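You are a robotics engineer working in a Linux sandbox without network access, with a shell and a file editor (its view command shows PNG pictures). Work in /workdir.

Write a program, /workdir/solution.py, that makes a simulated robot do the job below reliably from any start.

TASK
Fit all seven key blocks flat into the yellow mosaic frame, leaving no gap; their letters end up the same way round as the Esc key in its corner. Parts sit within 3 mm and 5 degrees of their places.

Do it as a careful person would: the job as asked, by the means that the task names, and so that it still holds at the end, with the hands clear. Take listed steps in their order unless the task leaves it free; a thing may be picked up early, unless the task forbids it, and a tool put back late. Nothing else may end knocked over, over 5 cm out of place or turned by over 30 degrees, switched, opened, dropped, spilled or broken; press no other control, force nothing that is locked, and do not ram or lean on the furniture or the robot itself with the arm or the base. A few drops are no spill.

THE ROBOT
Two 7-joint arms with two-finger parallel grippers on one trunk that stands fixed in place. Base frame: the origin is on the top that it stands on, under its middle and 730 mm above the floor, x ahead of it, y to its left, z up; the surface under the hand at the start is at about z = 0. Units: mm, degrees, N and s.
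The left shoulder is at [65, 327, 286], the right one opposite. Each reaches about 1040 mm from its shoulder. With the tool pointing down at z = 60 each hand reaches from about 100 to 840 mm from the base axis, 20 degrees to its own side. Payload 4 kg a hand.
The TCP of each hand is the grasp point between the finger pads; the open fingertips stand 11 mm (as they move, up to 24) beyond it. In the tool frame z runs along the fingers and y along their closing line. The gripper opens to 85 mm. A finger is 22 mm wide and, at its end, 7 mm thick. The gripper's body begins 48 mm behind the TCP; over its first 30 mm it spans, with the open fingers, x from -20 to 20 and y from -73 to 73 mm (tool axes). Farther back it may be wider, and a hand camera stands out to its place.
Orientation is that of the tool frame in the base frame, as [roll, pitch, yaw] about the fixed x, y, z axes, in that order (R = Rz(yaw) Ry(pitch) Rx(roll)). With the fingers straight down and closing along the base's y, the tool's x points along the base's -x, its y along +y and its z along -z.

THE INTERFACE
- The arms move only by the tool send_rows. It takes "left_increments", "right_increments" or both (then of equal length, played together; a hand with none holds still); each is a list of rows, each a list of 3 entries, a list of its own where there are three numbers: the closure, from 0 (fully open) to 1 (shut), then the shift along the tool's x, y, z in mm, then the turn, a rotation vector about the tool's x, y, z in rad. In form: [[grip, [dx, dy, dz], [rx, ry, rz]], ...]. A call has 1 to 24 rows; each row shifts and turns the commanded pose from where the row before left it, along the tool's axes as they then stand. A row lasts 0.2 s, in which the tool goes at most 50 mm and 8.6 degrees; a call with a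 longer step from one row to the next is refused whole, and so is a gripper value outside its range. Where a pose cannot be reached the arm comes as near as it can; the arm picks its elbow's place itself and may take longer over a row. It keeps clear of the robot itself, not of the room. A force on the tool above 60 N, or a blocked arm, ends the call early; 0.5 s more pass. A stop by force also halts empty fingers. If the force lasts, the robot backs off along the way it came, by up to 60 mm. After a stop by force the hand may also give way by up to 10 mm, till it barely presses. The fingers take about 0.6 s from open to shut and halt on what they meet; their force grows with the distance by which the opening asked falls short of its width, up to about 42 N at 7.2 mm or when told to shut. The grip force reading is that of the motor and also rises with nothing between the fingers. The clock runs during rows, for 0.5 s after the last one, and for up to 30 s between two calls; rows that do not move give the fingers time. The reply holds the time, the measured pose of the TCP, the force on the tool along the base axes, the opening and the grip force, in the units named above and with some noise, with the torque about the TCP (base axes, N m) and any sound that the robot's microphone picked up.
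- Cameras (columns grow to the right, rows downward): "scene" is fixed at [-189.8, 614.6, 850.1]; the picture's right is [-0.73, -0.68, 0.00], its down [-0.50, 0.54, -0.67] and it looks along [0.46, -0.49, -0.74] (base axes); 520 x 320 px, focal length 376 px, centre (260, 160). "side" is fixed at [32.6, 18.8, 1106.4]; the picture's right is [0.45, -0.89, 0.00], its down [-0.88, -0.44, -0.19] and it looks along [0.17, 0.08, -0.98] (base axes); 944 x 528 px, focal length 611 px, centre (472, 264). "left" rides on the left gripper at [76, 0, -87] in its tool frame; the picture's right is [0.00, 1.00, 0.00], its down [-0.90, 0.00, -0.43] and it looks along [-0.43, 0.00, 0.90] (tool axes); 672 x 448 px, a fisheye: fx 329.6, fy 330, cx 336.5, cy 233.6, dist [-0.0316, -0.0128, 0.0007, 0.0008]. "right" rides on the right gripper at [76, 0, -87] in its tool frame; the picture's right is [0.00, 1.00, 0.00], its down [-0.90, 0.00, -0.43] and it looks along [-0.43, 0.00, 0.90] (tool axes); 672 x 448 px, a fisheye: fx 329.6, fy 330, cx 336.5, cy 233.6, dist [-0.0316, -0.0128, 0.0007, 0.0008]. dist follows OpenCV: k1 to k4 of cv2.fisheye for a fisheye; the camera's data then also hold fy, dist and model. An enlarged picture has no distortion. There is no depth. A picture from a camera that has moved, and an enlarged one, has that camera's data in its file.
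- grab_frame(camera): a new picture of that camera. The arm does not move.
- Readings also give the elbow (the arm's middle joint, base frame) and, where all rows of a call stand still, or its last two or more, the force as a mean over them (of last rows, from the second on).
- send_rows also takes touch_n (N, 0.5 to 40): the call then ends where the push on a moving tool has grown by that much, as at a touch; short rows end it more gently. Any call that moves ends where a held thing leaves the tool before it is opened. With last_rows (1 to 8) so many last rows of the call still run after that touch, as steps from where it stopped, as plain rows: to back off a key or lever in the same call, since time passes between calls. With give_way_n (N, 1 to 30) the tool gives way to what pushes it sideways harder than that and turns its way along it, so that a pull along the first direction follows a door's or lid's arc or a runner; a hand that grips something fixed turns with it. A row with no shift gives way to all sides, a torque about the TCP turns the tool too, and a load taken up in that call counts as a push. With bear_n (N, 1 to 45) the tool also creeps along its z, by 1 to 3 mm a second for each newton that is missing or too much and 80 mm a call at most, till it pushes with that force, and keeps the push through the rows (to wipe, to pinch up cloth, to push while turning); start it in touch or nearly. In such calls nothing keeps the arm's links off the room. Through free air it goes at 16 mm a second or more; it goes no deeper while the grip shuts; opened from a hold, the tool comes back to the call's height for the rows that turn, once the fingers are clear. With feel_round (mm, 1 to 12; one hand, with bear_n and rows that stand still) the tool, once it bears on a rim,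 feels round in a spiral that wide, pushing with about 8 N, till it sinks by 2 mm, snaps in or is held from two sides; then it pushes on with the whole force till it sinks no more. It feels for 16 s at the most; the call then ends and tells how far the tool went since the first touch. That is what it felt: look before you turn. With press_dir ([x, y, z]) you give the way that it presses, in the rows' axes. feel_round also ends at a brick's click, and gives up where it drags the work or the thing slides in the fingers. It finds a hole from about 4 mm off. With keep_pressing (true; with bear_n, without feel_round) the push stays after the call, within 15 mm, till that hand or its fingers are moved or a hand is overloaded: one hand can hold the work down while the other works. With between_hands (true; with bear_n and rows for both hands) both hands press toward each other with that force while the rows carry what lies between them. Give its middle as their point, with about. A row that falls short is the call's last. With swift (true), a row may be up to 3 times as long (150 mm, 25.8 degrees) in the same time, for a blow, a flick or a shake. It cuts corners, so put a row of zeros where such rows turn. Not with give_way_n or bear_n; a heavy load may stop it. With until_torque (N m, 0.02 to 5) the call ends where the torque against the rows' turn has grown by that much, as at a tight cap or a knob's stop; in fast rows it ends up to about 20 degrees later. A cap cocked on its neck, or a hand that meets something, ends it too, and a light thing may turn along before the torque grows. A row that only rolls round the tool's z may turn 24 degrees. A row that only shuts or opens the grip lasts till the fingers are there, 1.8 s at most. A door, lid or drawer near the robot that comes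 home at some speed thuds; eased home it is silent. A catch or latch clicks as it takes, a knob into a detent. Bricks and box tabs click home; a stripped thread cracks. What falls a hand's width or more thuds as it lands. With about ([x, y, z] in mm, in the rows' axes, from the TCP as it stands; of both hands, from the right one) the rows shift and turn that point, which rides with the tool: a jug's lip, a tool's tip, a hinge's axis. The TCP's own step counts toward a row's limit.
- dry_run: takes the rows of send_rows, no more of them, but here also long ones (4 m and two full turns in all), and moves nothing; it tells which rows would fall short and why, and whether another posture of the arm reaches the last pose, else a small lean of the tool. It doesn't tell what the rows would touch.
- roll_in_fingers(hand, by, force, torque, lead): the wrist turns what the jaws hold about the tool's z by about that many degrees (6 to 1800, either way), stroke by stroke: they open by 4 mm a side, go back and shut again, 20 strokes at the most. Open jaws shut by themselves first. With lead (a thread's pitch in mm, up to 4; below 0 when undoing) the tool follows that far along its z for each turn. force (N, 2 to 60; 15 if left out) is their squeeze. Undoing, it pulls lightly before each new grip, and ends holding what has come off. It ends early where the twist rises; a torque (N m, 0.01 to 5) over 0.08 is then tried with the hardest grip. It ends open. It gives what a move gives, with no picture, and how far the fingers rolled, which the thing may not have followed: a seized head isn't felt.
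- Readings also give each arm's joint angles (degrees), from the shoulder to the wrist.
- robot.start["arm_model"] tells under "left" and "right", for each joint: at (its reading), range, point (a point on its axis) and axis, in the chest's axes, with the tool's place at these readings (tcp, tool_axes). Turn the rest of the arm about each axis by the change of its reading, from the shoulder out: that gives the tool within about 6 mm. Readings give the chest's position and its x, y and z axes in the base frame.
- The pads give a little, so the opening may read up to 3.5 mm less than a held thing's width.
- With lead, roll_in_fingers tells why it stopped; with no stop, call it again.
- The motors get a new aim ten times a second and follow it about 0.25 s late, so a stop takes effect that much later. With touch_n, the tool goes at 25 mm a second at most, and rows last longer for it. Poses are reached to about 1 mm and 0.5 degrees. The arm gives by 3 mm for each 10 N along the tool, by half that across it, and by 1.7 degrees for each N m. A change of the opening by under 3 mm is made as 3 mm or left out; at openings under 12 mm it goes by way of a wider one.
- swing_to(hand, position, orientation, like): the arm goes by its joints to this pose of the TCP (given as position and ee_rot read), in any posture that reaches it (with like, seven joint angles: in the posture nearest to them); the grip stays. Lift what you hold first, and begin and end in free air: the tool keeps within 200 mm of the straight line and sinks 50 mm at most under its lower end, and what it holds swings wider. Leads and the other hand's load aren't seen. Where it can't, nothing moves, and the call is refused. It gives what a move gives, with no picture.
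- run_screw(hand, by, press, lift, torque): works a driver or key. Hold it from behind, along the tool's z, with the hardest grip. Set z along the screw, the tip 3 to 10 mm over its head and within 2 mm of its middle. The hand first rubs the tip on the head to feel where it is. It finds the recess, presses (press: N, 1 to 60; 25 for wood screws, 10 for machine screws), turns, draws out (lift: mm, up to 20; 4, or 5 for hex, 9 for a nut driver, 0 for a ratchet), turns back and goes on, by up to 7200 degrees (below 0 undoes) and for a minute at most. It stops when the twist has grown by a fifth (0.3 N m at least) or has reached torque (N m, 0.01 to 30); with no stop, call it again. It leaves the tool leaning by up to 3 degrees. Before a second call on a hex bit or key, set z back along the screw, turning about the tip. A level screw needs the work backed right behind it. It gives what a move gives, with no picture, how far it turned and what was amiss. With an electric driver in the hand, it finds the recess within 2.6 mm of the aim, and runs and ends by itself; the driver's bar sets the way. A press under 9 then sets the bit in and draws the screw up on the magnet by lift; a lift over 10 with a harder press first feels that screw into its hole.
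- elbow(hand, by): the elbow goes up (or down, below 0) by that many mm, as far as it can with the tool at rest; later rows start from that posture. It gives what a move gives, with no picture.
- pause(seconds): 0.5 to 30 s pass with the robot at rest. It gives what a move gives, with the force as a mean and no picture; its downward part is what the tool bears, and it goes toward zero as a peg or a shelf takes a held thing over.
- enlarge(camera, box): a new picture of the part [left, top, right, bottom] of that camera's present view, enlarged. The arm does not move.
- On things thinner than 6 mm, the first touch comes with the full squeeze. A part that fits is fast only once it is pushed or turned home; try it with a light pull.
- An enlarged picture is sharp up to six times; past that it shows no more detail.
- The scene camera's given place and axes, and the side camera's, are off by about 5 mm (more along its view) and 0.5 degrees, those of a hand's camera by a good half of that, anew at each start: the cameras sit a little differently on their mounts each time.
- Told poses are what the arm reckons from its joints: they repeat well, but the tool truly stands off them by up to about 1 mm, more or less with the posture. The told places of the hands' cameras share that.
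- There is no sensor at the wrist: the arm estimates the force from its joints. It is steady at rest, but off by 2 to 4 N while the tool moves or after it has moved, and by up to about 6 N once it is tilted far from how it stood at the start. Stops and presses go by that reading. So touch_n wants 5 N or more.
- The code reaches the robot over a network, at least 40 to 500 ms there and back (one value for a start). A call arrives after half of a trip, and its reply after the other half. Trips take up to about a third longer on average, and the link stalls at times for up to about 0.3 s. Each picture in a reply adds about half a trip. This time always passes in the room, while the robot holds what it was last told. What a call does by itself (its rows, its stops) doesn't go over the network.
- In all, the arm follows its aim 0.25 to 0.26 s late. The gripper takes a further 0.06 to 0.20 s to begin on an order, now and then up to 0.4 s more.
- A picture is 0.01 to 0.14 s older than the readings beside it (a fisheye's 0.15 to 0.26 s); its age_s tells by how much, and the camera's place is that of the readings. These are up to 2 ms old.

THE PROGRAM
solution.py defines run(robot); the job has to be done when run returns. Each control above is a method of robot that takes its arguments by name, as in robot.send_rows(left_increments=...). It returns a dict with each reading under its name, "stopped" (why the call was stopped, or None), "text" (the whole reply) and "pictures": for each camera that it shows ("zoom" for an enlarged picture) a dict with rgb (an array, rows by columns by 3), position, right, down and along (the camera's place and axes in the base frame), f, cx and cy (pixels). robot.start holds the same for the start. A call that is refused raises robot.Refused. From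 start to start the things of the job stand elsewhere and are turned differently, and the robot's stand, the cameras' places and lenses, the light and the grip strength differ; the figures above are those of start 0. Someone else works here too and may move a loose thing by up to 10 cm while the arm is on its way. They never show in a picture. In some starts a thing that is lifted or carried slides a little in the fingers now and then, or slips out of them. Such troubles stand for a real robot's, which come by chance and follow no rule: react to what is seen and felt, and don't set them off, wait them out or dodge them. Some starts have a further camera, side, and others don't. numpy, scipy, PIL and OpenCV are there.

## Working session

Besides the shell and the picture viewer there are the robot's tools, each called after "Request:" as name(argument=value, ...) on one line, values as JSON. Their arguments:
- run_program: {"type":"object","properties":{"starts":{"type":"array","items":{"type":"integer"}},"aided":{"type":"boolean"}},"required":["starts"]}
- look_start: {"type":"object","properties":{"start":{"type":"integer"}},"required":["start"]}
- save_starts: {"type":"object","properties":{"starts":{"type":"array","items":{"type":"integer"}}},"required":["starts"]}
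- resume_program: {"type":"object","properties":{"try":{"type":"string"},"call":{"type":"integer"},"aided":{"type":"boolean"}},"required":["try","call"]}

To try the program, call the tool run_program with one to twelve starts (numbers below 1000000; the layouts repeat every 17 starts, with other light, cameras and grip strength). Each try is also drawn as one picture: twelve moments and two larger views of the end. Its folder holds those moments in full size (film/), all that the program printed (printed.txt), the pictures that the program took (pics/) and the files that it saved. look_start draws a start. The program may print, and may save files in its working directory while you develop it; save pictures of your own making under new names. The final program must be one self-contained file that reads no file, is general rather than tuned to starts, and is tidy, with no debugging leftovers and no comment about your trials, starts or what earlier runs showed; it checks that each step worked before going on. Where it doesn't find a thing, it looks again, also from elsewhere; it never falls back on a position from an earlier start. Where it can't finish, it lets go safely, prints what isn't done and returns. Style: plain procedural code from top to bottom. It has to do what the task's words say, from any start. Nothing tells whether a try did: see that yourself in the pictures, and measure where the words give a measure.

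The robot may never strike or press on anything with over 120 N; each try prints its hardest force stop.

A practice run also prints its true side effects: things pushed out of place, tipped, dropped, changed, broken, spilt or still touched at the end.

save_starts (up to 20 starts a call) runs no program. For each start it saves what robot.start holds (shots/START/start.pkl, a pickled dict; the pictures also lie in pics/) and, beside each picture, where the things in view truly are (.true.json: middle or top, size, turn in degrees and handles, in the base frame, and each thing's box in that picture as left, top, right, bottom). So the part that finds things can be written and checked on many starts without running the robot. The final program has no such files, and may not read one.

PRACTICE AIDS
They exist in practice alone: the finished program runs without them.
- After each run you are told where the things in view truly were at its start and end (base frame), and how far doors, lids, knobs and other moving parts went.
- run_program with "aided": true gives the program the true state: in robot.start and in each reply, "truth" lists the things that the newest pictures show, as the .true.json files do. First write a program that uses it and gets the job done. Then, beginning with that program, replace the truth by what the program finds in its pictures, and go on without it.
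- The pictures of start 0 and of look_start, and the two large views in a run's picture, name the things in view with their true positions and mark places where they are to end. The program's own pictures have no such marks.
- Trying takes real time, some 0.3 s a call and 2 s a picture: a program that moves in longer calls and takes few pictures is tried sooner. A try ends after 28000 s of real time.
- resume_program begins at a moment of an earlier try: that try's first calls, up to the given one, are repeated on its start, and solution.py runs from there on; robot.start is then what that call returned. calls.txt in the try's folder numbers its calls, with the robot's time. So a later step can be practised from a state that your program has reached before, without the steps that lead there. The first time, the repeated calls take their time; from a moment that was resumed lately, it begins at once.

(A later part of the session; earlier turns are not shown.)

```bash
cd /workdir; cat src/g_plan.py src/h_act.py
```

```text
# ---------------------------------------------------------------- choosing a grasp

GRIP_HEIGHT = 20.5
STEEPEST_FIT, STEEPEST_SET_DOWN = 30, 60
STAND_OFF = 75.0


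def grasps_of(name):
    """Ways to hold the block by its tall key, the best first: (cost, lean, tool pose in the block's frame)."""
    face = np.array([[x, 0, z] for x in np.arange(-7.5, 8) for z in np.arange(16, 31)])
    grasps = []
    for yaw, lean, offset in itertools.product((0, 90, 180, 270), (0, 10, -10, 20, -20, 30, -30, 60, -60, 75, -75, 90, -90),
                                               (0, 3.5, -3.5, 6, -6)):
        tip = shift(offset, 0, GRIP_HEIGHT + 12 * abs(np.sin(np.radians(lean)))) @ turn(y=lean) @ DOWN
        on_pad = apply(inv(tip), face)
        area = np.sum((abs(on_pad[:, 0]) < 11) & (on_pad[:, 2] < 0))
        grasp = turn(z=yaw) @ tip @ shift(z=-fingertip(KEY_WIDTH))
        in_sight = np.sum(BLOCKS[name]["keys"] @ turn(z=yaw)[:2, 0] > 1)
        if area > 55 and not touching(GRIPPER[TAKING_OPENING], grasp, BLOCKS[name], np.eye(4), 1.0):
            grasps.append((abs(lean) / 3 + abs(offset) - area / 12 - 8 * min(in_sight, 2), lean, grasp))
    return sorted(grasps, key=lambda entry: entry[0])


def has_room(model, pose, name, margin):
    """Whether the shape keeps the margin from all known things but the named block."""
    return not any(touching(model, pose, *thing, margin) for thing in known_things(name))


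def cost_to_take(hand, name, pose, grasp):
    tool, gripper = pose @ grasp, GRIPPER[TAKING_OPENING]
    cost = strain(hand, tool) + strain(hand, tool @ shift(z=-STAND_OFF)) + tilt_of(tool @ DOWN) / 10
    if (cost == np.inf or tilt_of(tool @ DOWN) > 65 or lowest_of(gripper, tool) < lowest_of(BLOCKS[name], pose) + 3
            or not has_room(gripper, tool, name, 1.0)):
        return np.inf
    return cost + 15 * (not has_room(gripper, tool, name, 2.5))


def cost_to_fit(hand, name, grasp):
    tool, gripper = place_of(name) @ grasp, GRIPPER[LEAVING_OPENING]
    cost = strain(hand, tool)
    if cost == np.inf or not has_room(gripper, tool, name, 0.5):
        return np.inf
    return cost + 15 * (not has_room(gripper, tool, name, 1.5))


def free_spots():
    """Plain places between the robot and the things where a block can be set down."""
    spots = MAP_GRID[::16, ::16][shrunk(state["plain"], 55)[::16, ::16]] * [1, 1, 0]
    if state["room"] is not None:
        spots = spots[(spots[:, :2] @ state["room"][:, :2].T + state["room"][:, 2]).max(axis=1) < 40]
    return [spot for spot in spots if all(norm(apply(pose, model["corners"])[:, :2] - spot[:2], axis=1).min() > 75
                                          for model, pose in known_things())]


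def set_downs(hand, name, lean, grasp, fitting):
    """Poses (with their costs) to set the block down in, so that one of the fitting grasps can take it from there."""
    tipped = turn(y=np.clip(lean, -STEEPEST_SET_DOWN, STEEPEST_SET_DOWN)) @ DOWN @ inv(grasp)
    tipped = shift(*-middle_of(BLOCKS[name], tipped)[:2], -lowest_of(BLOCKS[name], tipped)) @ tipped
    if lowest_of(GRIPPER[TAKING_OPENING], tipped @ grasp) < 12:
        return []
    options = []
    spots = sorted(free_spots(), key=lambda spot: norm(spot - state["loose"][name][:3, 3]))
    for spot, yaw in itertools.product(spots[::len(spots) // 40 + 1], range(0, 360, 30)):
        pose = shift(*spot) @ turn(z=yaw) @ tipped
        cost = strain(hand, pose @ grasp)
        if cost < np.inf:
            cost += min(cost_after + strain(other, level(pose, 0) @ after) for cost_after, other, after in fitting)
            options.append((cost + tilt_of(pose) / 3 + norm(spot - state["loose"][name][:3, 3]) / 50, pose))
    options = sorted((option for option in options if option[0] < np.inf), key=lambda option: option[0])
    roomy = (option for option in options if has_room(GRIPPER[TAKING_OPENING], shift(z=-5) @ option[1] @ grasp, name, 10))
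    return list(itertools.islice(roomy, 3))


def plans_for(hand, name, direct):
    """Ways to move the block, the best first: (cost, grasp, pose to set it down in, or None for its place)."""
    pose, grasps = state["loose"][name], state["grasps"][name]
    takes = [(cost + cost_to_take(hand, name, pose, grasp), lean, grasp) for cost, lean, grasp in grasps
             if not direct or abs(lean) <= STEEPEST_FIT]
    takes = sorted((take for take in takes if take[0] < np.inf), key=lambda take: take[0])
    if direct:
        blocked = any(touching(BLOCKS[name], place_of(name), BLOCKS[other], at, 0) for other, at in state["loose"].items() if other != name)
        plans = [(cost + cost_to_fit(hand, name, grasp), grasp, None) for cost, _, grasp in takes if not blocked]
    else:
        fitting = []
        for other in HANDS:
            options = [(cost + cost_to_fit(other, name, grasp) + 5 * (other != hand), other, grasp)
                       for cost, lean, grasp in grasps if abs(lean) <= STEEPEST_FIT]
            fitting += sorted(options, key=lambda option: option[0])[:3]
        plans = [(cost + more, grasp, goal) for cost, lean, grasp in takes[:4] for more, goal in set_downs(hand, name, lean, grasp, fitting)]
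    return sorted((plan for plan in plans if plan[0] < np.inf), key=lambda plan: plan[0])


def choose_plan(name):
    """The hand, grasp and set-down (None for the frame) of the best plan that the robot finds open."""
    hands = sorted(HANDS, key=lambda hand: hand != state["active"])
    for direct, hand in itertools.product((True, False), hands):
        for cost, grasp, goal in plans_for(hand, name, direct)[:12]:
            engage(hand)
            tool, load = state["loose"][name] @ grasp, (name, inv(grasp))
            end = (place_of(name) if goal is None else goal) @ grasp
            way = arc(hand, state["aim"][hand], tool @ shift(z=-STAND_OFF)) + [tool] * 5 + arc(hand, tool, end, load) + [end]
            log("plan", name, hand, direct, cost, six(grasp), to_polar(hand, tool), to_polar(hand, end))  # dev
            if can_follow(hand, way):
                return hand, grasp, goal
    raise Setback("no hand can take it as it lies")


# ---------------------------------------------------------------- moving the blocks

SEATED = 3.0
MOST_TRIES = 8


def holds_key(hand):
    return abs(state["reading"][hand + "_gripper_width"] - KEY_WIDTH) < 3.5


def lose(name, pose):
    state["loose"].pop(name, None)
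    state["placed"].discard(name)
    state["last_seen"][name] = pose


def look_at(hand, name):
    """Bring a loose block's pose up to date; gives how far it is from where it was thought to be."""
    model, expected = BLOCKS[name], state["loose"][name]
    spot = middle_of(model, expected)
    found = find_block(close_view(hand, spot, 66), [name], spot, [expected])
    if found is None:
        lose(name, expected)
        raise Setback("it is not where it was")
    state["loose"][name] = found[1]
    return gap_between(model, found[1], expected)


def take(hand, name, grasp):
    """Take the block by its tall key, after a last look, and lift it."""
    state["opening"][hand] = TAKING_OPENING
    travel(hand, state["loose"][name] @ grasp @ shift(z=-STAND_OFF))
    if look_at(hand, name) > 10:
        raise Setback("it has been moved")
    pose = state["loose"][name]
    move(hand, line(state["aim"][hand], pose @ grasp @ shift(z=-32)))
    if not feel_to(hand, pose @ grasp) and norm((inv(pose @ grasp) @ tool_pose(hand))[:3, 3]) > 2.5:
        raise Setback("the fingers met something on their way")
    set_opening(hand, 0.0)
    if not holds_key(hand):
        raise Setback("the fingers did not close on its tall key")
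    state["load"], state["taken_from"] = (name, inv(grasp)), state["loose"].pop(name)
    rise(hand)


def measure_load(hand):
    """Find how the block sits in the fingers now."""
    name, held = state["load"]
    model, tool = BLOCKS[name], tool_pose(hand)
    view = close_view(hand, middle_of(model, tool @ held), 62)
    pivot = tool @ shift(z=fingertip(KEY_WIDTH) - 5)
    seeds = [pivot @ turn(y=swing) @ inv(pivot) @ tool @ held for swing in (0, 7, -7, 15, -15)]
    pose, support = best_fit(view, model, seeds, view["fingers"])
    log("held", name, support, six(inv(tool) @ pose @ inv(held) @ shift(z=45)) - [0, 0, 45, 0, 0, 0])  # dev
    if support < 0.35 or not holds_key(hand):
        raise Setback("it does not sit right in the fingers")
    state["load"] = name, inv(tool) @ pose


def lower_into(hand, seat):
    """Lower the tool to its seat past the tall and the low keys, feeling round if it catches; tells whether it is there."""
    move(hand, line(state["aim"][hand], shift(z=TALL_CAP[-1][1] + 6) @ seat))
    if feel_to(hand, shift(z=LOW_CAP[-1][1] + 3) @ seat):
        feel_to(hand, shift(z=-4) @ seat)
    log("touch", six(inv(seat) @ tool_pose(hand)))  # dev
    if holds_key(hand) and SEATED < tool_pose(hand)[2, 3] - seat[2, 3] < LOW_CAP[-1][1] + 2:
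        follow(hand, [state["aim"][hand]], bear_n=12, feel_round=3, press_dir=(-seat[2, :3]).tolist())
        state["aim"][hand] = tool_pose(hand)
        log("felt", six(inv(seat) @ tool_pose(hand)))  # dev
    if not holds_key(hand):
        raise Setback("it slipped out of the fingers")
    return tool_pose(hand)[2, 3] - seat[2, 3] < SEATED


def release(hand, opening):
    set_opening(hand, opening)
    state["load"] = None
    rise(hand)


def fit_in(hand, name):
    """Carry the block to its place in the frame and leave it there."""
    for _ in range(4):
        travel(hand, place_of(name) @ inv(state["load"][1]))
        measure_load(hand)
        if track_frame(hand) is None:
            continue
        seat = place_of(name) @ inv(state["load"][1])
        if not has_room(GRIPPER[LEAVING_OPENING], seat, name, -1.0):
            raise Setback("it has slid too far in the fingers")
        if lower_into(hand, seat):
            state["placed"].add(name)
            release(hand, LEAVING_OPENING)
            return
        rise(hand)
    raise Setback("it does not go in")


def put_down(hand):
    """Lower the block to whatever lies below it and let go."""
    name, held = state["load"]
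    feel_to(hand, shift(z=-4 - lowest_of(BLOCKS[name], tool_pose(hand) @ held)) @ tool_pose(hand))
    pose = tool_pose(hand) @ held
    state["loose"][name] = level(pose, lowest_of(BLOCKS[name], pose)) if tilt_of(pose) < 40 else pose
    release(hand, TAKING_OPENING)


def check_mosaic(hand):
    """Look at the frame from above; a block that does not lie flat in its place counts as loose again."""
    state["opening"][hand] = FULL_OPENING
    view = None
    for _ in range(2):
        if view is None:
            travel(hand, view_pose(hand, state["frame"][:3, 3], spin_of(hand), 160))
            view = track_frame(hand)
    if view is None:
        raise Setback("the frame does not keep still")
    for name in [name for name in LAYOUT if name in state["placed"]]:
        model, place = BLOCKS[name], place_of(name)
        cover = blockers(view, name, place[:3, 3])
        pose, support = best_fit(view, model, [place], cover)
        flat, flat_support = fit_pose(view, model, place, cover, ANY_CHANGE[:, [0, 1, 5]])
        log("check", name, support, flat_support, has_colour(view, name, pose, cover), gap_between(model, pose, place), gap_between(model, flat, place), six(inv(place) @ pose))  # dev
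        if flat_support > support - 0.06:
            pose = flat
        if support < 0.35 or not has_colour(view, name, pose, cover):
            lose(name, place)
        elif gap_between(model, pose, place) > 3.5:
            state["placed"].remove(name)
            state["loose"][name] = pose
    state["checked"] = True


def ready(hand):
    engage(hand)
    state["opening"][hand] = FULL_OPENING
    if hand not in state["correction"]:
        calibrate(hand)


def move_block(name):
    """Bring the block into its place, or else to a spot from which it can be taken there."""
    search(name)
    hand = nearest_hand(state["loose"][name][:3, 3])
    ready(hand)
    travel(hand, view_pose(hand, middle_of(BLOCKS[name], state["loose"][name]), spin_of(hand), 120))
    look_at(hand, name)
    hand, grasp, goal = choose_plan(name)
    ready(hand)
    take(hand, name, grasp)
    if goal is None:
        state["checked"] = False
        fit_in(hand, name)
        check_mosaic(hand)
    else:
        travel(hand, goal @ grasp)
        put_down(hand)


def recover():
    """After a setback: put down what is held, and get the working hand open and clear."""
    hand = state["active"]
    if hand is None:
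        return
    if state["load"] is not None and not holds_key(hand):
        lose(state["load"][0], tool_pose(hand) @ state["load"][1])
        state["load"] = None
    if state["load"] is not None:
        follow(hand, arc(hand, state["aim"][hand], state["taken_from"] @ inv(state["load"][1]), state["load"]))
        put_down(hand)
    else:
        release(hand, max(TAKING_OPENING, min(state["reading"][hand + "_gripper_width"] + 8, FULL_OPENING)))


def attempt(step, *arguments):
    """Do a step, and recover if it does not work; tells whether it did."""
    try:
        step(*arguments)
        return True
    except (Setback, state["robot"].Refused) as setback:
        print(f"{' '.join([step.__name__, *arguments])}: {setback}")
        log("SETBACK", step.__name__, arguments, setback)  # dev
    for _ in range(3):
        try:
            recover()
            break
        except (Setback, state["robot"].Refused):
            continue
    return False


def start_state(robot):
    state.clear()
    state.update(robot=robot, reading=robot.start, active=None, load=None, correction={},
                 frame=None, frame_lost=True, loose={}, placed=set(), last_seen={}, checked=True,
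                 room=None, sites=[], plain=np.zeros(MAP_GRID.shape[:2], bool))
    state["grasps"] = {name: grasps_of(name) for name in LAYOUT}
    state["aim"] = {hand: tool_pose(hand) for hand in HANDS}
    state["opening"] = {hand: FULL_OPENING for hand in HANDS}
    state["lens"] = {hand: make_view(robot.start["pictures"][hand]) for hand in HANDS}
    state["mount"] = {hand: inv(tool_pose(hand)) @ state["lens"][hand]["told"] for hand in HANDS}
    state["shoulder"] = {hand: np.add(robot.start["chest position"], [*robot.start["arm_model"][hand]["point"][0][:2], 0])
                         for hand in HANDS}
    state["posts"] = [np.zeros(2)] + [shoulder[:2] for shoulder in state["shoulder"].values()]


def in_frame(name):
    return name in state["loose"] and abs(apply(inv(state["frame"]), state["loose"][name][:3, 3])[:2]).max() < FRAME_HALF + 10


def run(robot):
    start_state(robot)
    attempt(survey)
    tries = dict.fromkeys(LAYOUT, 0)
    if attempt(search):
        while waiting := [name for name in LAYOUT if name not in state["placed"] and tries[name] < MOST_TRIES]:
            name = min(waiting, key=lambda name: (tries[name] // 4, not in_frame(name)))
            tries[name] += 1
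            attempt(move_block, name)
            if not state["checked"]:
                attempt(check_mosaic, state["active"])
    if state["active"] is not None:
        attempt(park, state["active"])
    left_over = [name for name in LAYOUT if name not in state["placed"]]
    if left_over:
        print("Not done: these blocks are not in their places:", ", ".join(left_over))
    elif not state["checked"]:
        print("All seven blocks were put in, but the finished mosaic could not be checked.")
    else:
        print("Done: all seven blocks lie flat in the frame.")
```

Request:
run_program(starts=[0])

```text
start 0: the program ran to its end; ended at 988 s after 609 calls; force stops 0; side effects: none; picture: runs/008_start0/film.png
truly, at the start (base frame, mm): mosaic frame middle [260.0, 69.0, 14.0], turned 35.0 degrees; blue key block middle [353.0, -317.0, 26.0], turned -138.0 degrees; red key block middle [268.0, -189.0, 26.0], turned 160.0 degrees; cream key block middle [308.0, 319.0, 26.0], turned -111.0 degrees; green key block middle [394.0, -199.0, 26.0], turned -16.0 degrees; black key block middle [392.0, 321.0, 26.0], turned 161.0 degrees; orange key block middle [261.0, 516.0, 26.0], turned -126.0 degrees; grey key block middle [427.0, 478.0, 26.0], turned -129.0 degrees; right block board middle [320.0, -228.0, 5.0], turned -106.0 degrees; left block board middle [313.0, 433.0, 5.0], turned -85.0 degrees
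truly, at the end (base frame, mm): mosaic frame middle [262.0, 67.0, 14.0], turned 35.0 degrees; blue key block middle [374.0, 134.0, 17.0], turned 0.0 degrees; red key block middle [239.0, 85.0, 28.0], turned 36.0 degrees; cream key block middle [413.0, -16.0, 17.0], turned 0.0 degrees; green key block middle [231.0, 43.0, 28.0], turned 32.0 degrees; black key block middle [304.0, 72.0, 28.0], turned 34.0 degrees; orange key block middle [292.0, 40.0, 28.0], turned 35.0 degrees; grey key block middle [348.0, 429.0, 26.0], turned 0.0 degrees
move_block green: it has been moved
move_block green: it has been moved
move_block green: it has been moved
move_block cream: no hand can take it as it lies
move_block cream: no hand can take it as it lies
move_block cream: no hand can take it as it lies
move_block red: no hand can take it as it lies
move_block red: no hand can take it as it lies
move_block red: no hand can take it as it lies
move_block green: no hand can take it as it lies
move_block green: no hand can take it as it lies
move_block green: no hand can take it as it lies
move_block blue: no hand can take it as it lies
move_block grey: no hand can take it as it lies
move_block grey: no hand can take it as it lies
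move_block grey: no hand can take it as it lies
move_block grey: no hand can take it as it lies
move_block cream: no hand can take it as it lies
move_block cream: no hand can take it as it lies
move_block cream: no hand can take it as it lies
move_block cream: no hand can take it as it lies
Not done: these blocks are not in their places: blue, red, green, grey, cream
```

```bash
cd /workdir/runs/008_start0; ls; wc log.txt; head -c 14000 log.txt
```

```text
calls.txt
film
film.png
log.txt
pics
printed.txt
solution.py
views.pkl
 1024 17705 89057 log.txt
1.5   > l 3  [371. 271. 400.] err [-0.4  -0.28  0.2 ] q [118 -29  69  90  27  99 123] F [-0.9, 0.7, 0.3] w 85.30 
7.0   > l swing  [371. 272. 400.] err [-0.2   0.02 -0.2 ] q [ 24   0  13  89   0  90 160] F [-1.5, 0.4, 1.2] w 85.30 
8.7   > r 5  [ 399. -118.  400.] err [-0.44 -0.05  0.2 ] q [  9  13 -30  75   6  92 141] F [0.3, 0.4, 0.9] w 85.30 
10.7   > r swing  [ 399. -118.  400.] err [-0.14 -0.15  0.4 ] q [ 30  11  -2  75   0  92 147] F [-0.5, 0.5, -0.9] w 85.30 
12.1   > l 4  [371. 272. 400.] err [-0.3  -0.08  0.  ] q [ 24   0  13  89   0  90 150] F [-2.2, 0.9, 1.6] w 85.30 
12.1 PIC 0 survey/scan/wide_view
12.1 PIC 1 scan/find_frame/close_view
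12.1 frame 0.57 [-0.94 -0.27  1.89 -0.25 -0.06  0.12]
12.1 PIC 2 survey/scan/close_view
12.1    try grey True 0.34 True 12.29
12.1    try black True 0.20 True 24.66
12.1    try cream True 0.45 True 17.71
12.1    try grey False 0.30 True -21.32
12.1    try black False 0.35 True -7.56
12.1    try cream False 0.46 True 17.70
12.1 found cream 0.46 [306.48 313.44  20.  ] ([305.44 314.18  29.12] -111.03 0.44)
12.1 PIC 3 survey/scan/close_view
12.1    try grey True 0.34 True 9.79
12.1    try black True 0.74 True 10.03
12.1    try cream True 0.27 True 7.95
12.1 found black 0.74 [386.52 312.75  20.  ] ([386.88 317.41  21.7 ] 160.82 1.27)
12.1 PIC 4 survey/scan/close_view
12.1    try grey True 0.19 True 5.23
12.1    try orange True 0.67 True 10.37
12.1 found orange 0.67 [261.71 509.81  20.  ] ([264.82 507.88  21.57] -126.60 0.18)
12.1 PIC 5 survey/scan/close_view
12.1    try grey True 0.62 True 8.02
12.1    try black True 0.30 True -5.56
12.1    try cream True 0.36 True 12.81
12.1 found grey 0.62 [425.45 483.31  20.  ] ([427.89 488.63  19.68] -129.78 0.83)
29.6   > r 3  [ 399. -118.  400.] err [-0.14 -0.05  0.1 ] q [ 29  12  -2  75   0  92 149] F [-0.6, 0.5, 0.0] w 85.30 
29.6 PIC 6 survey/scan/wide_view
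29.6 PIC 7 survey/scan/close_view
29.6    try red True 0.64 True 7.43
29.6 found red 0.64 [ 280.31 -192.35   20.  ] ([ 278.7  -192.28   19.72] 159.70 2.07)
29.6 PIC 8 survey/scan/close_view
29.6    try blue True 0.75 True 8.85
29.6    try grey True 0.28 True 8.17
29.6    try cream True 0.19 True 9.98
29.6 found blue 0.75 [ 359.63 -328.6    20.  ] ([ 360.18 -326.68   20.73] -138.16 1.12)
29.6 PIC 9 survey/scan/close_view
29.6    try green True 0.73 True 8.39
29.6    try black True 0.27 True 6.74
29.6 found green 0.73 [ 404.98 -199.58   20.  ] ([ 404.42 -202.03   19.89] -15.94 0.50)
37.7   > l 12  [258. 529. 470.] err [-0.49  0.41  0.4 ] q [ -2  -5  37  80   3 103 130] F [-0.7, -0.5, 0.2] w 85.30 
40.8   > r 12  [276.  68. 150.] err [-0.96  0.37 -0.1 ] q [ 55  29  -8  98   5  52 116] F [1.0, -0.1, -0.4] w 85.30 
40.8 PIC 10 ready/calibrate/close_view
40.8 frame 0.60 [ 3.22 -1.72 -1.48 -0.22 -0.25  0.19]
46.1   > r 21  [255.  53. 150.] err [ 0.22 -0.27  0.  ] q [ 78  27  22 103 -13  51  12] F [-1.4, 1.4, 1.1] w 85.30 
46.1 PIC 11 ready/calibrate/close_view
46.1 frame 0.65 [-6.23  0.09 -1.64 -0.    0.26  0.14]
51.5   > r 21  [254.  80. 150.] err [-0.01  0.69  0.2 ] q [ 98  37  53 100 -33  60 -90] F [0.9, -0.4, 0.5] w 85.30 
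51.5 PIC 12 ready/calibrate/close_view
51.5 frame 0.71 [ 0.01  6.81 -1.71  0.25  0.06  0.22]
51.5 calibration [  0.67  -2.93  -3.5    0.27   0.03   0.02 260.07  67.57  35.3 ] [ 0.4   0.1   0.23 -0.47 -0.42  0.07 -0.37  0.19 -0.12  0.93  0.09 -0.4  -0.02 -0.29 -0.22 -0.21  1.06  0.33]
55.4   > r 14  [ 367. -314.  141.] err [-1.32 -0.07 -0.13] q [ 57  29  74 127 -36  51 -80] F [0.4, 1.7, 0.2] w 85.30 
55.4 PIC 13 move_block/look_at/close_view
55.4    try blue True 0.81 True 8.95
55.4 found blue 0.81 [ 360.18 -326.68   20.73] ([ 352.36 -327.44   20.61] -138.26 0.75)
55.4 plan blue right True -29.26 [  0.    0.   44.8 180.    0.    0. ] [   0.4   293.7    53.85   -0.7     0.27 -138.66] [ 66.61 493.31  55.28   0.     0.   -31.3 ]
55.4 dry run every row is in reach
58.4   > r 5  [ 352. -331.  129.] err [-1.11 -0.49 -0.04] q [ 56  31  78 130 -40  50 -89] F [-0.1, 0.0, -0.2] w 32.50 
58.4 PIC 14 take/look_at/close_view
58.4    try blue True 0.77 True 8.96
58.4 found blue 0.77 [ 352.36 -327.44   20.61] ([ 352.18 -327.32   20.29] -138.34 0.30)
60.3   > r 3  [ 351. -333.   85.] err [-0.98 -0.92 -0.67] q [ 47  35  68 134 -51  43 -80] F [-1.6, 2.0, 0.2] w 32.50 
62.7   > r 9 touch_n [ 352. -332.   54.] err [0.16 0.29 0.03] q [ 42  38  60 136 -60  39 -72] F [-0.9, 0.7, 2.8] w 32.50 
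64.1   > r 2  [ 352. -331.   54.] err [0.56 0.69 0.53] q [ 42  38  60 136 -60  39 -72] F [-0.3, 1.3, 1.6] w 15.90 
65.3   > r 3  [ 352. -331.  103.] err [0.56 0.69 0.49] q [ 51  33  72 133 -47  45 -83] F [0.2, 0.6, 0.1] w 15.90 
70.8   > r 24  [290.  89. 104.] err [0.65 0.26 1.48] q [ 78  37  26  97 -20  49 -21] F [1.6, 0.7, 0.1] w 15.90 
72.0   > r 3  [256. 124. 104.] err [0.43 0.85 1.8 ] q [ 80  38  22  94 -17  50 -16] F [-0.6, 0.9, 0.0] w 15.90 
72.0 PIC 15 fit_in/measure_load/close_view
72.0 held blue 0.72 [ 0.07  0.58 -0.14  0.09  0.61  0.08]
72.0 PIC 16 fit_in/track_frame/close_view
72.0 frame 0.73 [ 0.08  0.08  0.23  0.    0.   -0.  ]
73.7   > r 2  [256. 125.  95.] err [0.55 0.98 1.61] q [ 80  39  22  93 -18  50 -15] F [-1.7, -0.1, 0.8] w 15.90 
75.5   > r 6 touch_n [256. 124.  76.] err [ 0.35 -0.02  0.06] q [ 79  41  21  94 -19  48 -14] F [0.0, 1.5, 1.0] w 15.90 
77.8   > r 8 touch_n [256. 124.  56.] err [-0.15 -0.32  4.56] q [ 79  43  21  95 -20  45 -13] F [-1.1, 0.8, 2.9] w 15.90 stopped in row 8 (right hand): the force on the tool changed by as much as was asked; the commanded pose now l
77.8 touch [-0.31  0.18 -0.56 -0.12  0.21 -0.02]
79.0   > r 2  [256. 124.  56.] err [ 0.   0.1 -0.1] q [ 79  43  21  95 -20  45 -13] F [-0.9, 1.0, 2.1] w 22.90 
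80.1   > r 2  [256. 123.  82.] err [-0.2  -0.2   0.04] q [ 80  40  21  94 -19  48 -14] F [1.0, 0.2, 0.1] w 22.90 
82.3   > r 5  [248.  60. 160.] err [ 0.12  0.08 -0.2 ] q [ 81  27  25 102 -14  53 -18] F [0.0, 1.9, 0.1] w 85.30 
82.3 PIC 17 check_mosaic/track_frame/close_view
82.3 frame 0.70 [-0.9  -0.3   0.08  0.    0.    0.02]
82.3 check blue 0.76 0.73 True 1.66 0.89 [-0.48 -0.26  1.16  0.46 -0.58 -0.05]
85.3   > r 9  [ 264. -192.  140.] err [-0.2   0.36  0.28] q [ 68   8  39 136  -9  37 -21] F [0.9, 1.0, 2.4] w 85.30 
85.3 PIC 18 move_block/look_at/close_view
85.3    try red True 0.77 True 9.22
85.3 found red 0.77 [ 278.7  -192.28   19.72] ([ 271.48 -191.61   20.52] 159.74 0.32)
85.3 plan red right True -22.75 [ -0.   -0.   44.8   0.  180.    0. ] [ 34.18 250.34  53.68  -0.32  -0.07 -54.43] [ 67.08 450.04  55.28   0.     0.   148.23]
85.3 dry run every row is in reach
89.0   > r 5  [ 268. -190.  128.] err [ 0.13  0.49 -0.38] q [ 72  12  44 136 -14  35 -36] F [-0.1, -0.2, 2.2] w 31.60 
89.0 PIC 19 take/look_at/close_view
89.0    try red True 0.80 True 8.99
89.0 found red 0.80 [ 271.48 -191.61   20.52] ([ 271.39 -191.36   20.29] 159.67 0.33)
90.7   > r 3  [ 268. -190.   85.] err [ 0.04 -0.19 -0.15] q [ 62  20  36 140 -27  25 -23] F [-0.3, -0.3, -0.1] w 31.60 
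93.1   > r 9 touch_n [ 268. -190.   53.] err [-0.43 -0.02 -0.35] q [ 53  25  24 142 -37  16 -14] F [0.5, 0.4, 1.2] w 31.60 
94.5   > r 2  [ 268. -190.   54.] err [-0.33  0.08  0.05] q [ 53  25  24 142 -37  17 -14] F [-0.1, 0.5, 1.0] w 15.90 
95.8   > r 3  [ 268. -190.  103.] err [0.27 0.28 0.14] q [ 66  16  40 139 -22  28 -28] F [0.0, 1.9, -0.6] w 15.90 
101.2   > r 24  [271.  -2. 103.] err [-0.64  0.55  0.25] q [ 51  27  -7 114   6  38  80] F [-1.0, -0.7, -0.1] w 15.90 
104.0   > r 11  [234.  84. 102.] err [-0.84 -0.52 -0.2 ] q [ 50  36 -25 102  21  46 129] F [0.3, -0.7, -0.8] w 15.90 
104.0 PIC 20 fit_in/measure_load/close_view
104.0 held red 0.70 [ 1.6  -0.25 -0.79 -1.32  0.89 -0.23]
104.0 PIC 21 fit_in/track_frame/close_view
104.0 frame 0.67 [ 0.6   0.25  0.24  0.    0.   -0.09]
105.9   > r 2  [235.  86.  93.] err [-1.03 -0.47 -0.04] q [ 52  37 -24 102  22  45 126] F [-1.9, 1.5, 1.0] w 15.90 
107.7   > r 6 touch_n [236.  87.  75.] err [0.27 0.23 0.41] q [ 52  38 -23 103  23  42 125] F [-1.6, 0.6, 2.3] w 15.90 
110.0   > r 8 touch_n [236.  87.  56.] err [0.07 0.23 5.41] q [ 52  41 -22 103  24  40 125] F [-0.4, -2.0, 1.3] w 15.90 stopped in row 8 (right hand): the force on the tool changed by as much as was asked; the commanded pose now l
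110.0 touch [-0.21  0.11 -1.41 -0.22  0.49 -0.1 ]
111.2   > r 2  [236.  87.  56.] err [ 0.   0.  -0.1] q [ 52  41 -22 103  24  40 125] F [-0.5, -2.0, 0.4] w 22.90 
112.2   > r 2  [235.  87.  82.] err [-0.3  -0.4   0.18] q [ 51  38 -24 102  23  44 126] F [0.0, 1.4, -1.3] w 22.90 
114.5   > r 5  [274.  72. 159.] err [ 0.08 -0.27 -0.6 ] q [ 45  31 -25  96  15  55 122] F [-0.2, 0.7, 0.1] w 84.70 
114.5 PIC 22 check_mosaic/track_frame/close_view
114.5 frame 0.63 [-0.1  -0.27 -0.42  0.    0.    0.03]
114.5 check blue 0.67 0.63 True 2.44 0.60 [ 0.93 -0.29 -0.96 -0.01 -1.54 -0.01]
114.5 check red 0.59 0.55 True 3.11 0.82 [ 0.62  0.06  1.87 -1.2  -2.02 -0.49]
118.2   > r 12  [ 418. -208.  140.] err [-0.2  -0.24  0.11] q [  9  22 -11 113   6  44 131] F [-0.9, 2.2, -0.2] w 84.70 
118.2 PIC 23 move_block/look_at/close_view
118.2    try green True 0.83 True 8.79
118.2 found green 0.83 [ 404.42 -202.03   19.89] ([ 396.6  -201.42   20.31] -15.70 0.60)
118.2 plan green right True -29.27 [ -0.     0.    44.8  127.28 127.28   0.  ] [ 18.65 357.35  53.4    0.43  -0.42  55.64] [ 63.96 414.82  55.28   0.     0.    61.3 ]
118.2 dry run every row is in reach
123.2   > r 14  [ 400. -213.  128.] err [ 0.25  0.12 -0.09] q [ 25  21   9 118  -5  40  61] F [-0.6, 0.3, 0.6] w 31.90 
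123.2 PIC 24 take/look_at/close_view
123.2    try green True 0.72 True 8.56
123.2 found green 0.72 [ 396.6  -201.42   20.31] ([ 396.77 -200.92   20.3 ] -15.69 1.04)
124.9   > r 3  [ 399. -212.   86.] err [-0.37 -0.72  0.06] q [ 26  26   8 121  -5  31  60] F [-0.9, -0.4, 1.0] w 31.90 
127.5   > r 10 touch_n [ 400. -210.   53.] err [ 0.67  0.94 -0.45] q [ 25  31   7 122  -6  26  61] F [-0.8, 0.7, 2.5] w 31.90 
128.8   > r 2  [ 400. -210.   53.] err [ 0.67  0.94 -0.55] q [ 25  31   7 122  -6  26  61] F [-0.7, 0.7, 2.6] w 15.90 
130.0   > r 3  [ 401. -211.  102.] err [ 0.87  0.84 -0.79] q [ 26  24   8 119  -4  35  59] F [0.1, 0.1, -1.4] w 15.90 
132.8   > r 10  [242.  43. 101.] err [-0.01  0.49 -1.6 ] q [ 60  30  -5 109   3  40  57] F [-1.2, 0.5, -0.2] w 15.90 
132.8 PIC 25 fit_in/measure_load/close_view
132.8 held green 0.75 [-0.09 -1.09 -0.05  0.56 -0.02  0.14]
132.8 PIC 26 fit_in/track_frame/close_view
132.8 frame 0.70 [0.2  0.59 0.31 0.   0.   0.02]
134.6   > r 2  [243.  44.  93.] err [ 0.46 -0.23 -0.79] q [ 60  31  -5 110   4  38  57] F [-0.3, 0.9, 0.5] w 15.90 
136.5   > r 6 touch_n [242.  44.  75.] err [-0.44  0.07 -0.44] q [ 61  33  -4 110   5  36  56] F [1.1, 1.2, 0.1] w 15.90 
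138.5   > r 7 touch_n [242.  45.  55.] err [-0.24  0.77  4.16] q [ 60  35  -4 111   5  32  56] F [-0.2, -0.9, 3.1] w 15.90 stopped in row 7 (right hand): the force on the tool changed by as much as was asked; the commanded pose now l
138.5 touch [ 0.77  0.25 -0.16  0.26  0.08  0.12]
139.8   > r 2  [242.  45.  55.] err [ 0.   0.  -0.1] q [ 60  35  -4 111   5  32  56] F [0.1, -0.6, 2.2] w 22.90 
140.8   > r 2  [243.  45.  81.] err [ 0.7   0.1  -0.24] q [ 60  32  -5 110   5  36  56] F [0.2, 0.2, -1.5] w 22.90 
142.9   > r 4  [268.  56. 160.] err [0.03 0.08 0.  ] q [ 56  27  -6 100   3  52  59] F [-1.4, 0.1, -0.8] w 85.30 
142.9 PIC 27 check_mosaic/track_frame/close_view
142.9 frame 0.65 [-0.21 -0.59 -0.11  0.    0.    0.03]
142.9 check blue 0.69 0.62 True 4.09 0.67 [ 0.8   0.74  3.15  1.61 -1.13 -0.39]
142.9 check red 0.62 0.56 True 4.59 0.97 [ 1.08  0.98  3.91 -0.24 -0.76  0.18]
142.9 check green 0.66 0.66 True 2.66 0.53 [ 0.27  0.95  1.14  1.57 -0.2  -0.41]
148.5   > r 21  [ 329. -403.  470.] err [-1.06 -0.43 -0.3 ] q [ 10  -4  22  80   1 103  61] F [0.6, 1.4, 0.7] w 85.30 
152.9   > l 18  [274.  68. 151.] err [-0.52 -0.56  1.  ] q [ 45  17  -6 119   2  43 119] F [1.1, 0.6, -0.2] w 85.30 
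152.9 PIC 28 ready/calibrate/close_view
152.9 frame 0.64 [ 1.01 -0.79  0.8  -0.1   0.16  0.01]
158.2   > l 21  [251.  78. 151.] err [ 0.24 -0.61  0.8 ] q [ 67  14  18 123  -7  42   8] F [0.3, 0.6, 0.4] w 85.30 
158.2 PIC 29 ready/calibrate/close_view
158.2 frame 0.68 [ 0.16 -0.05  0.73 -0.35  0.28 -0.17]
163.5   > l 21  [254.  53. 151.] err [-0.33 -0.54  1.3 ] q [ 91  20  47 121 -20  46 -99] F [0.9, 0.2, -0.3] w 85.30 
163.5 PIC 30 ready/calibrate/close_view
163.5 frame 0.69 [-0.33 -0.93  0.77  0.   -0.08 -0.18]
163.5 calibration [  0.13  -1.59   0.28  -0.16  -0.04  -0.03 260.51  66.85  35.21] [ 0.24  0.07  0.08 -2.26  0.39  1.27 -0.04 -0.21 -0.05 -1.9   2.3  -0.54 -0.2   0.14  0.02 -0.37  0.86 -0.73]
165.3   > l 4  [251. 104. 146.] err [-0.16 -0.52  1.31] q [  91   16   51  128  -19   42 -102] F [0.1, -0.4, -0.8] w 85.30 
165.3 PIC 31 move_block/look_at/close_view
165.3    try blue True 0.67 True 12.53
165.3 found blue 0.67 [255.17 118.8   25.09] ([256.34 118.66  23.95] 35.14 0.40)
165.3 plan blue left False -47.47 [  3.5   0.   44.8 180.    0.    0. ] [-46.06 284.75  57.16   0.28  -0.28  81.2 ] [-29.79 376.42  44.3    0.     0.    29.79]
165.3 dry run every row is in reach
171.0   > l 8  [259. 124. 133.] err [ 0.08 -0.62  1.05] q [ 78  15  39 131 -15  37 -63] F [-1.2, -0.7, 0.6] w 31.60 
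171.0 PIC 32 take/look_at/close_view
171.0    try blue True 0.68 True 10.95
171.0 found blue 0.68 [256.34 118.66  23.95] ([256.62 118.59  22.31] 35.04 0.50)
172.7   > l 3  [260. 125.  88.] err [ 0.14 -0.89  0.37] q [ 70  22  32 134 -25  28 -52] F [-0.3, 1.2, 0.1] w 31.60 
175.4   > l 10 touch_n [259. 126.  55.] err [-0.86  0.19 -0.23] q [ 64  27  26 136 -34  21 -44] F [-0.2, 0.5, 2.2] w 31.60 
176.8   > l 2  [259. 126.  55.] err [-0.86  0.19 -0.23] q [ 64  27  26 136 -34  21 -44] F [-0.1, 0.5, 2.1] w 15.90 
178.0   > l 3  [260. 126. 102.] err [-0.56  0.19 -0.09] q [ 73  20  36 133 -23  31 -54] F [-1.2, -0.3, -0.2] w 15.90 
180.0   > l 7  [386. 143. 102.] err [-0.28  0.22  0.  ] q [ 47  27  24 117 -17  38 -11] F [-2.5, 0.1, 0.5] w 15.90 
184.1   > l 17 touch_n [386. 144.  44.] 
```

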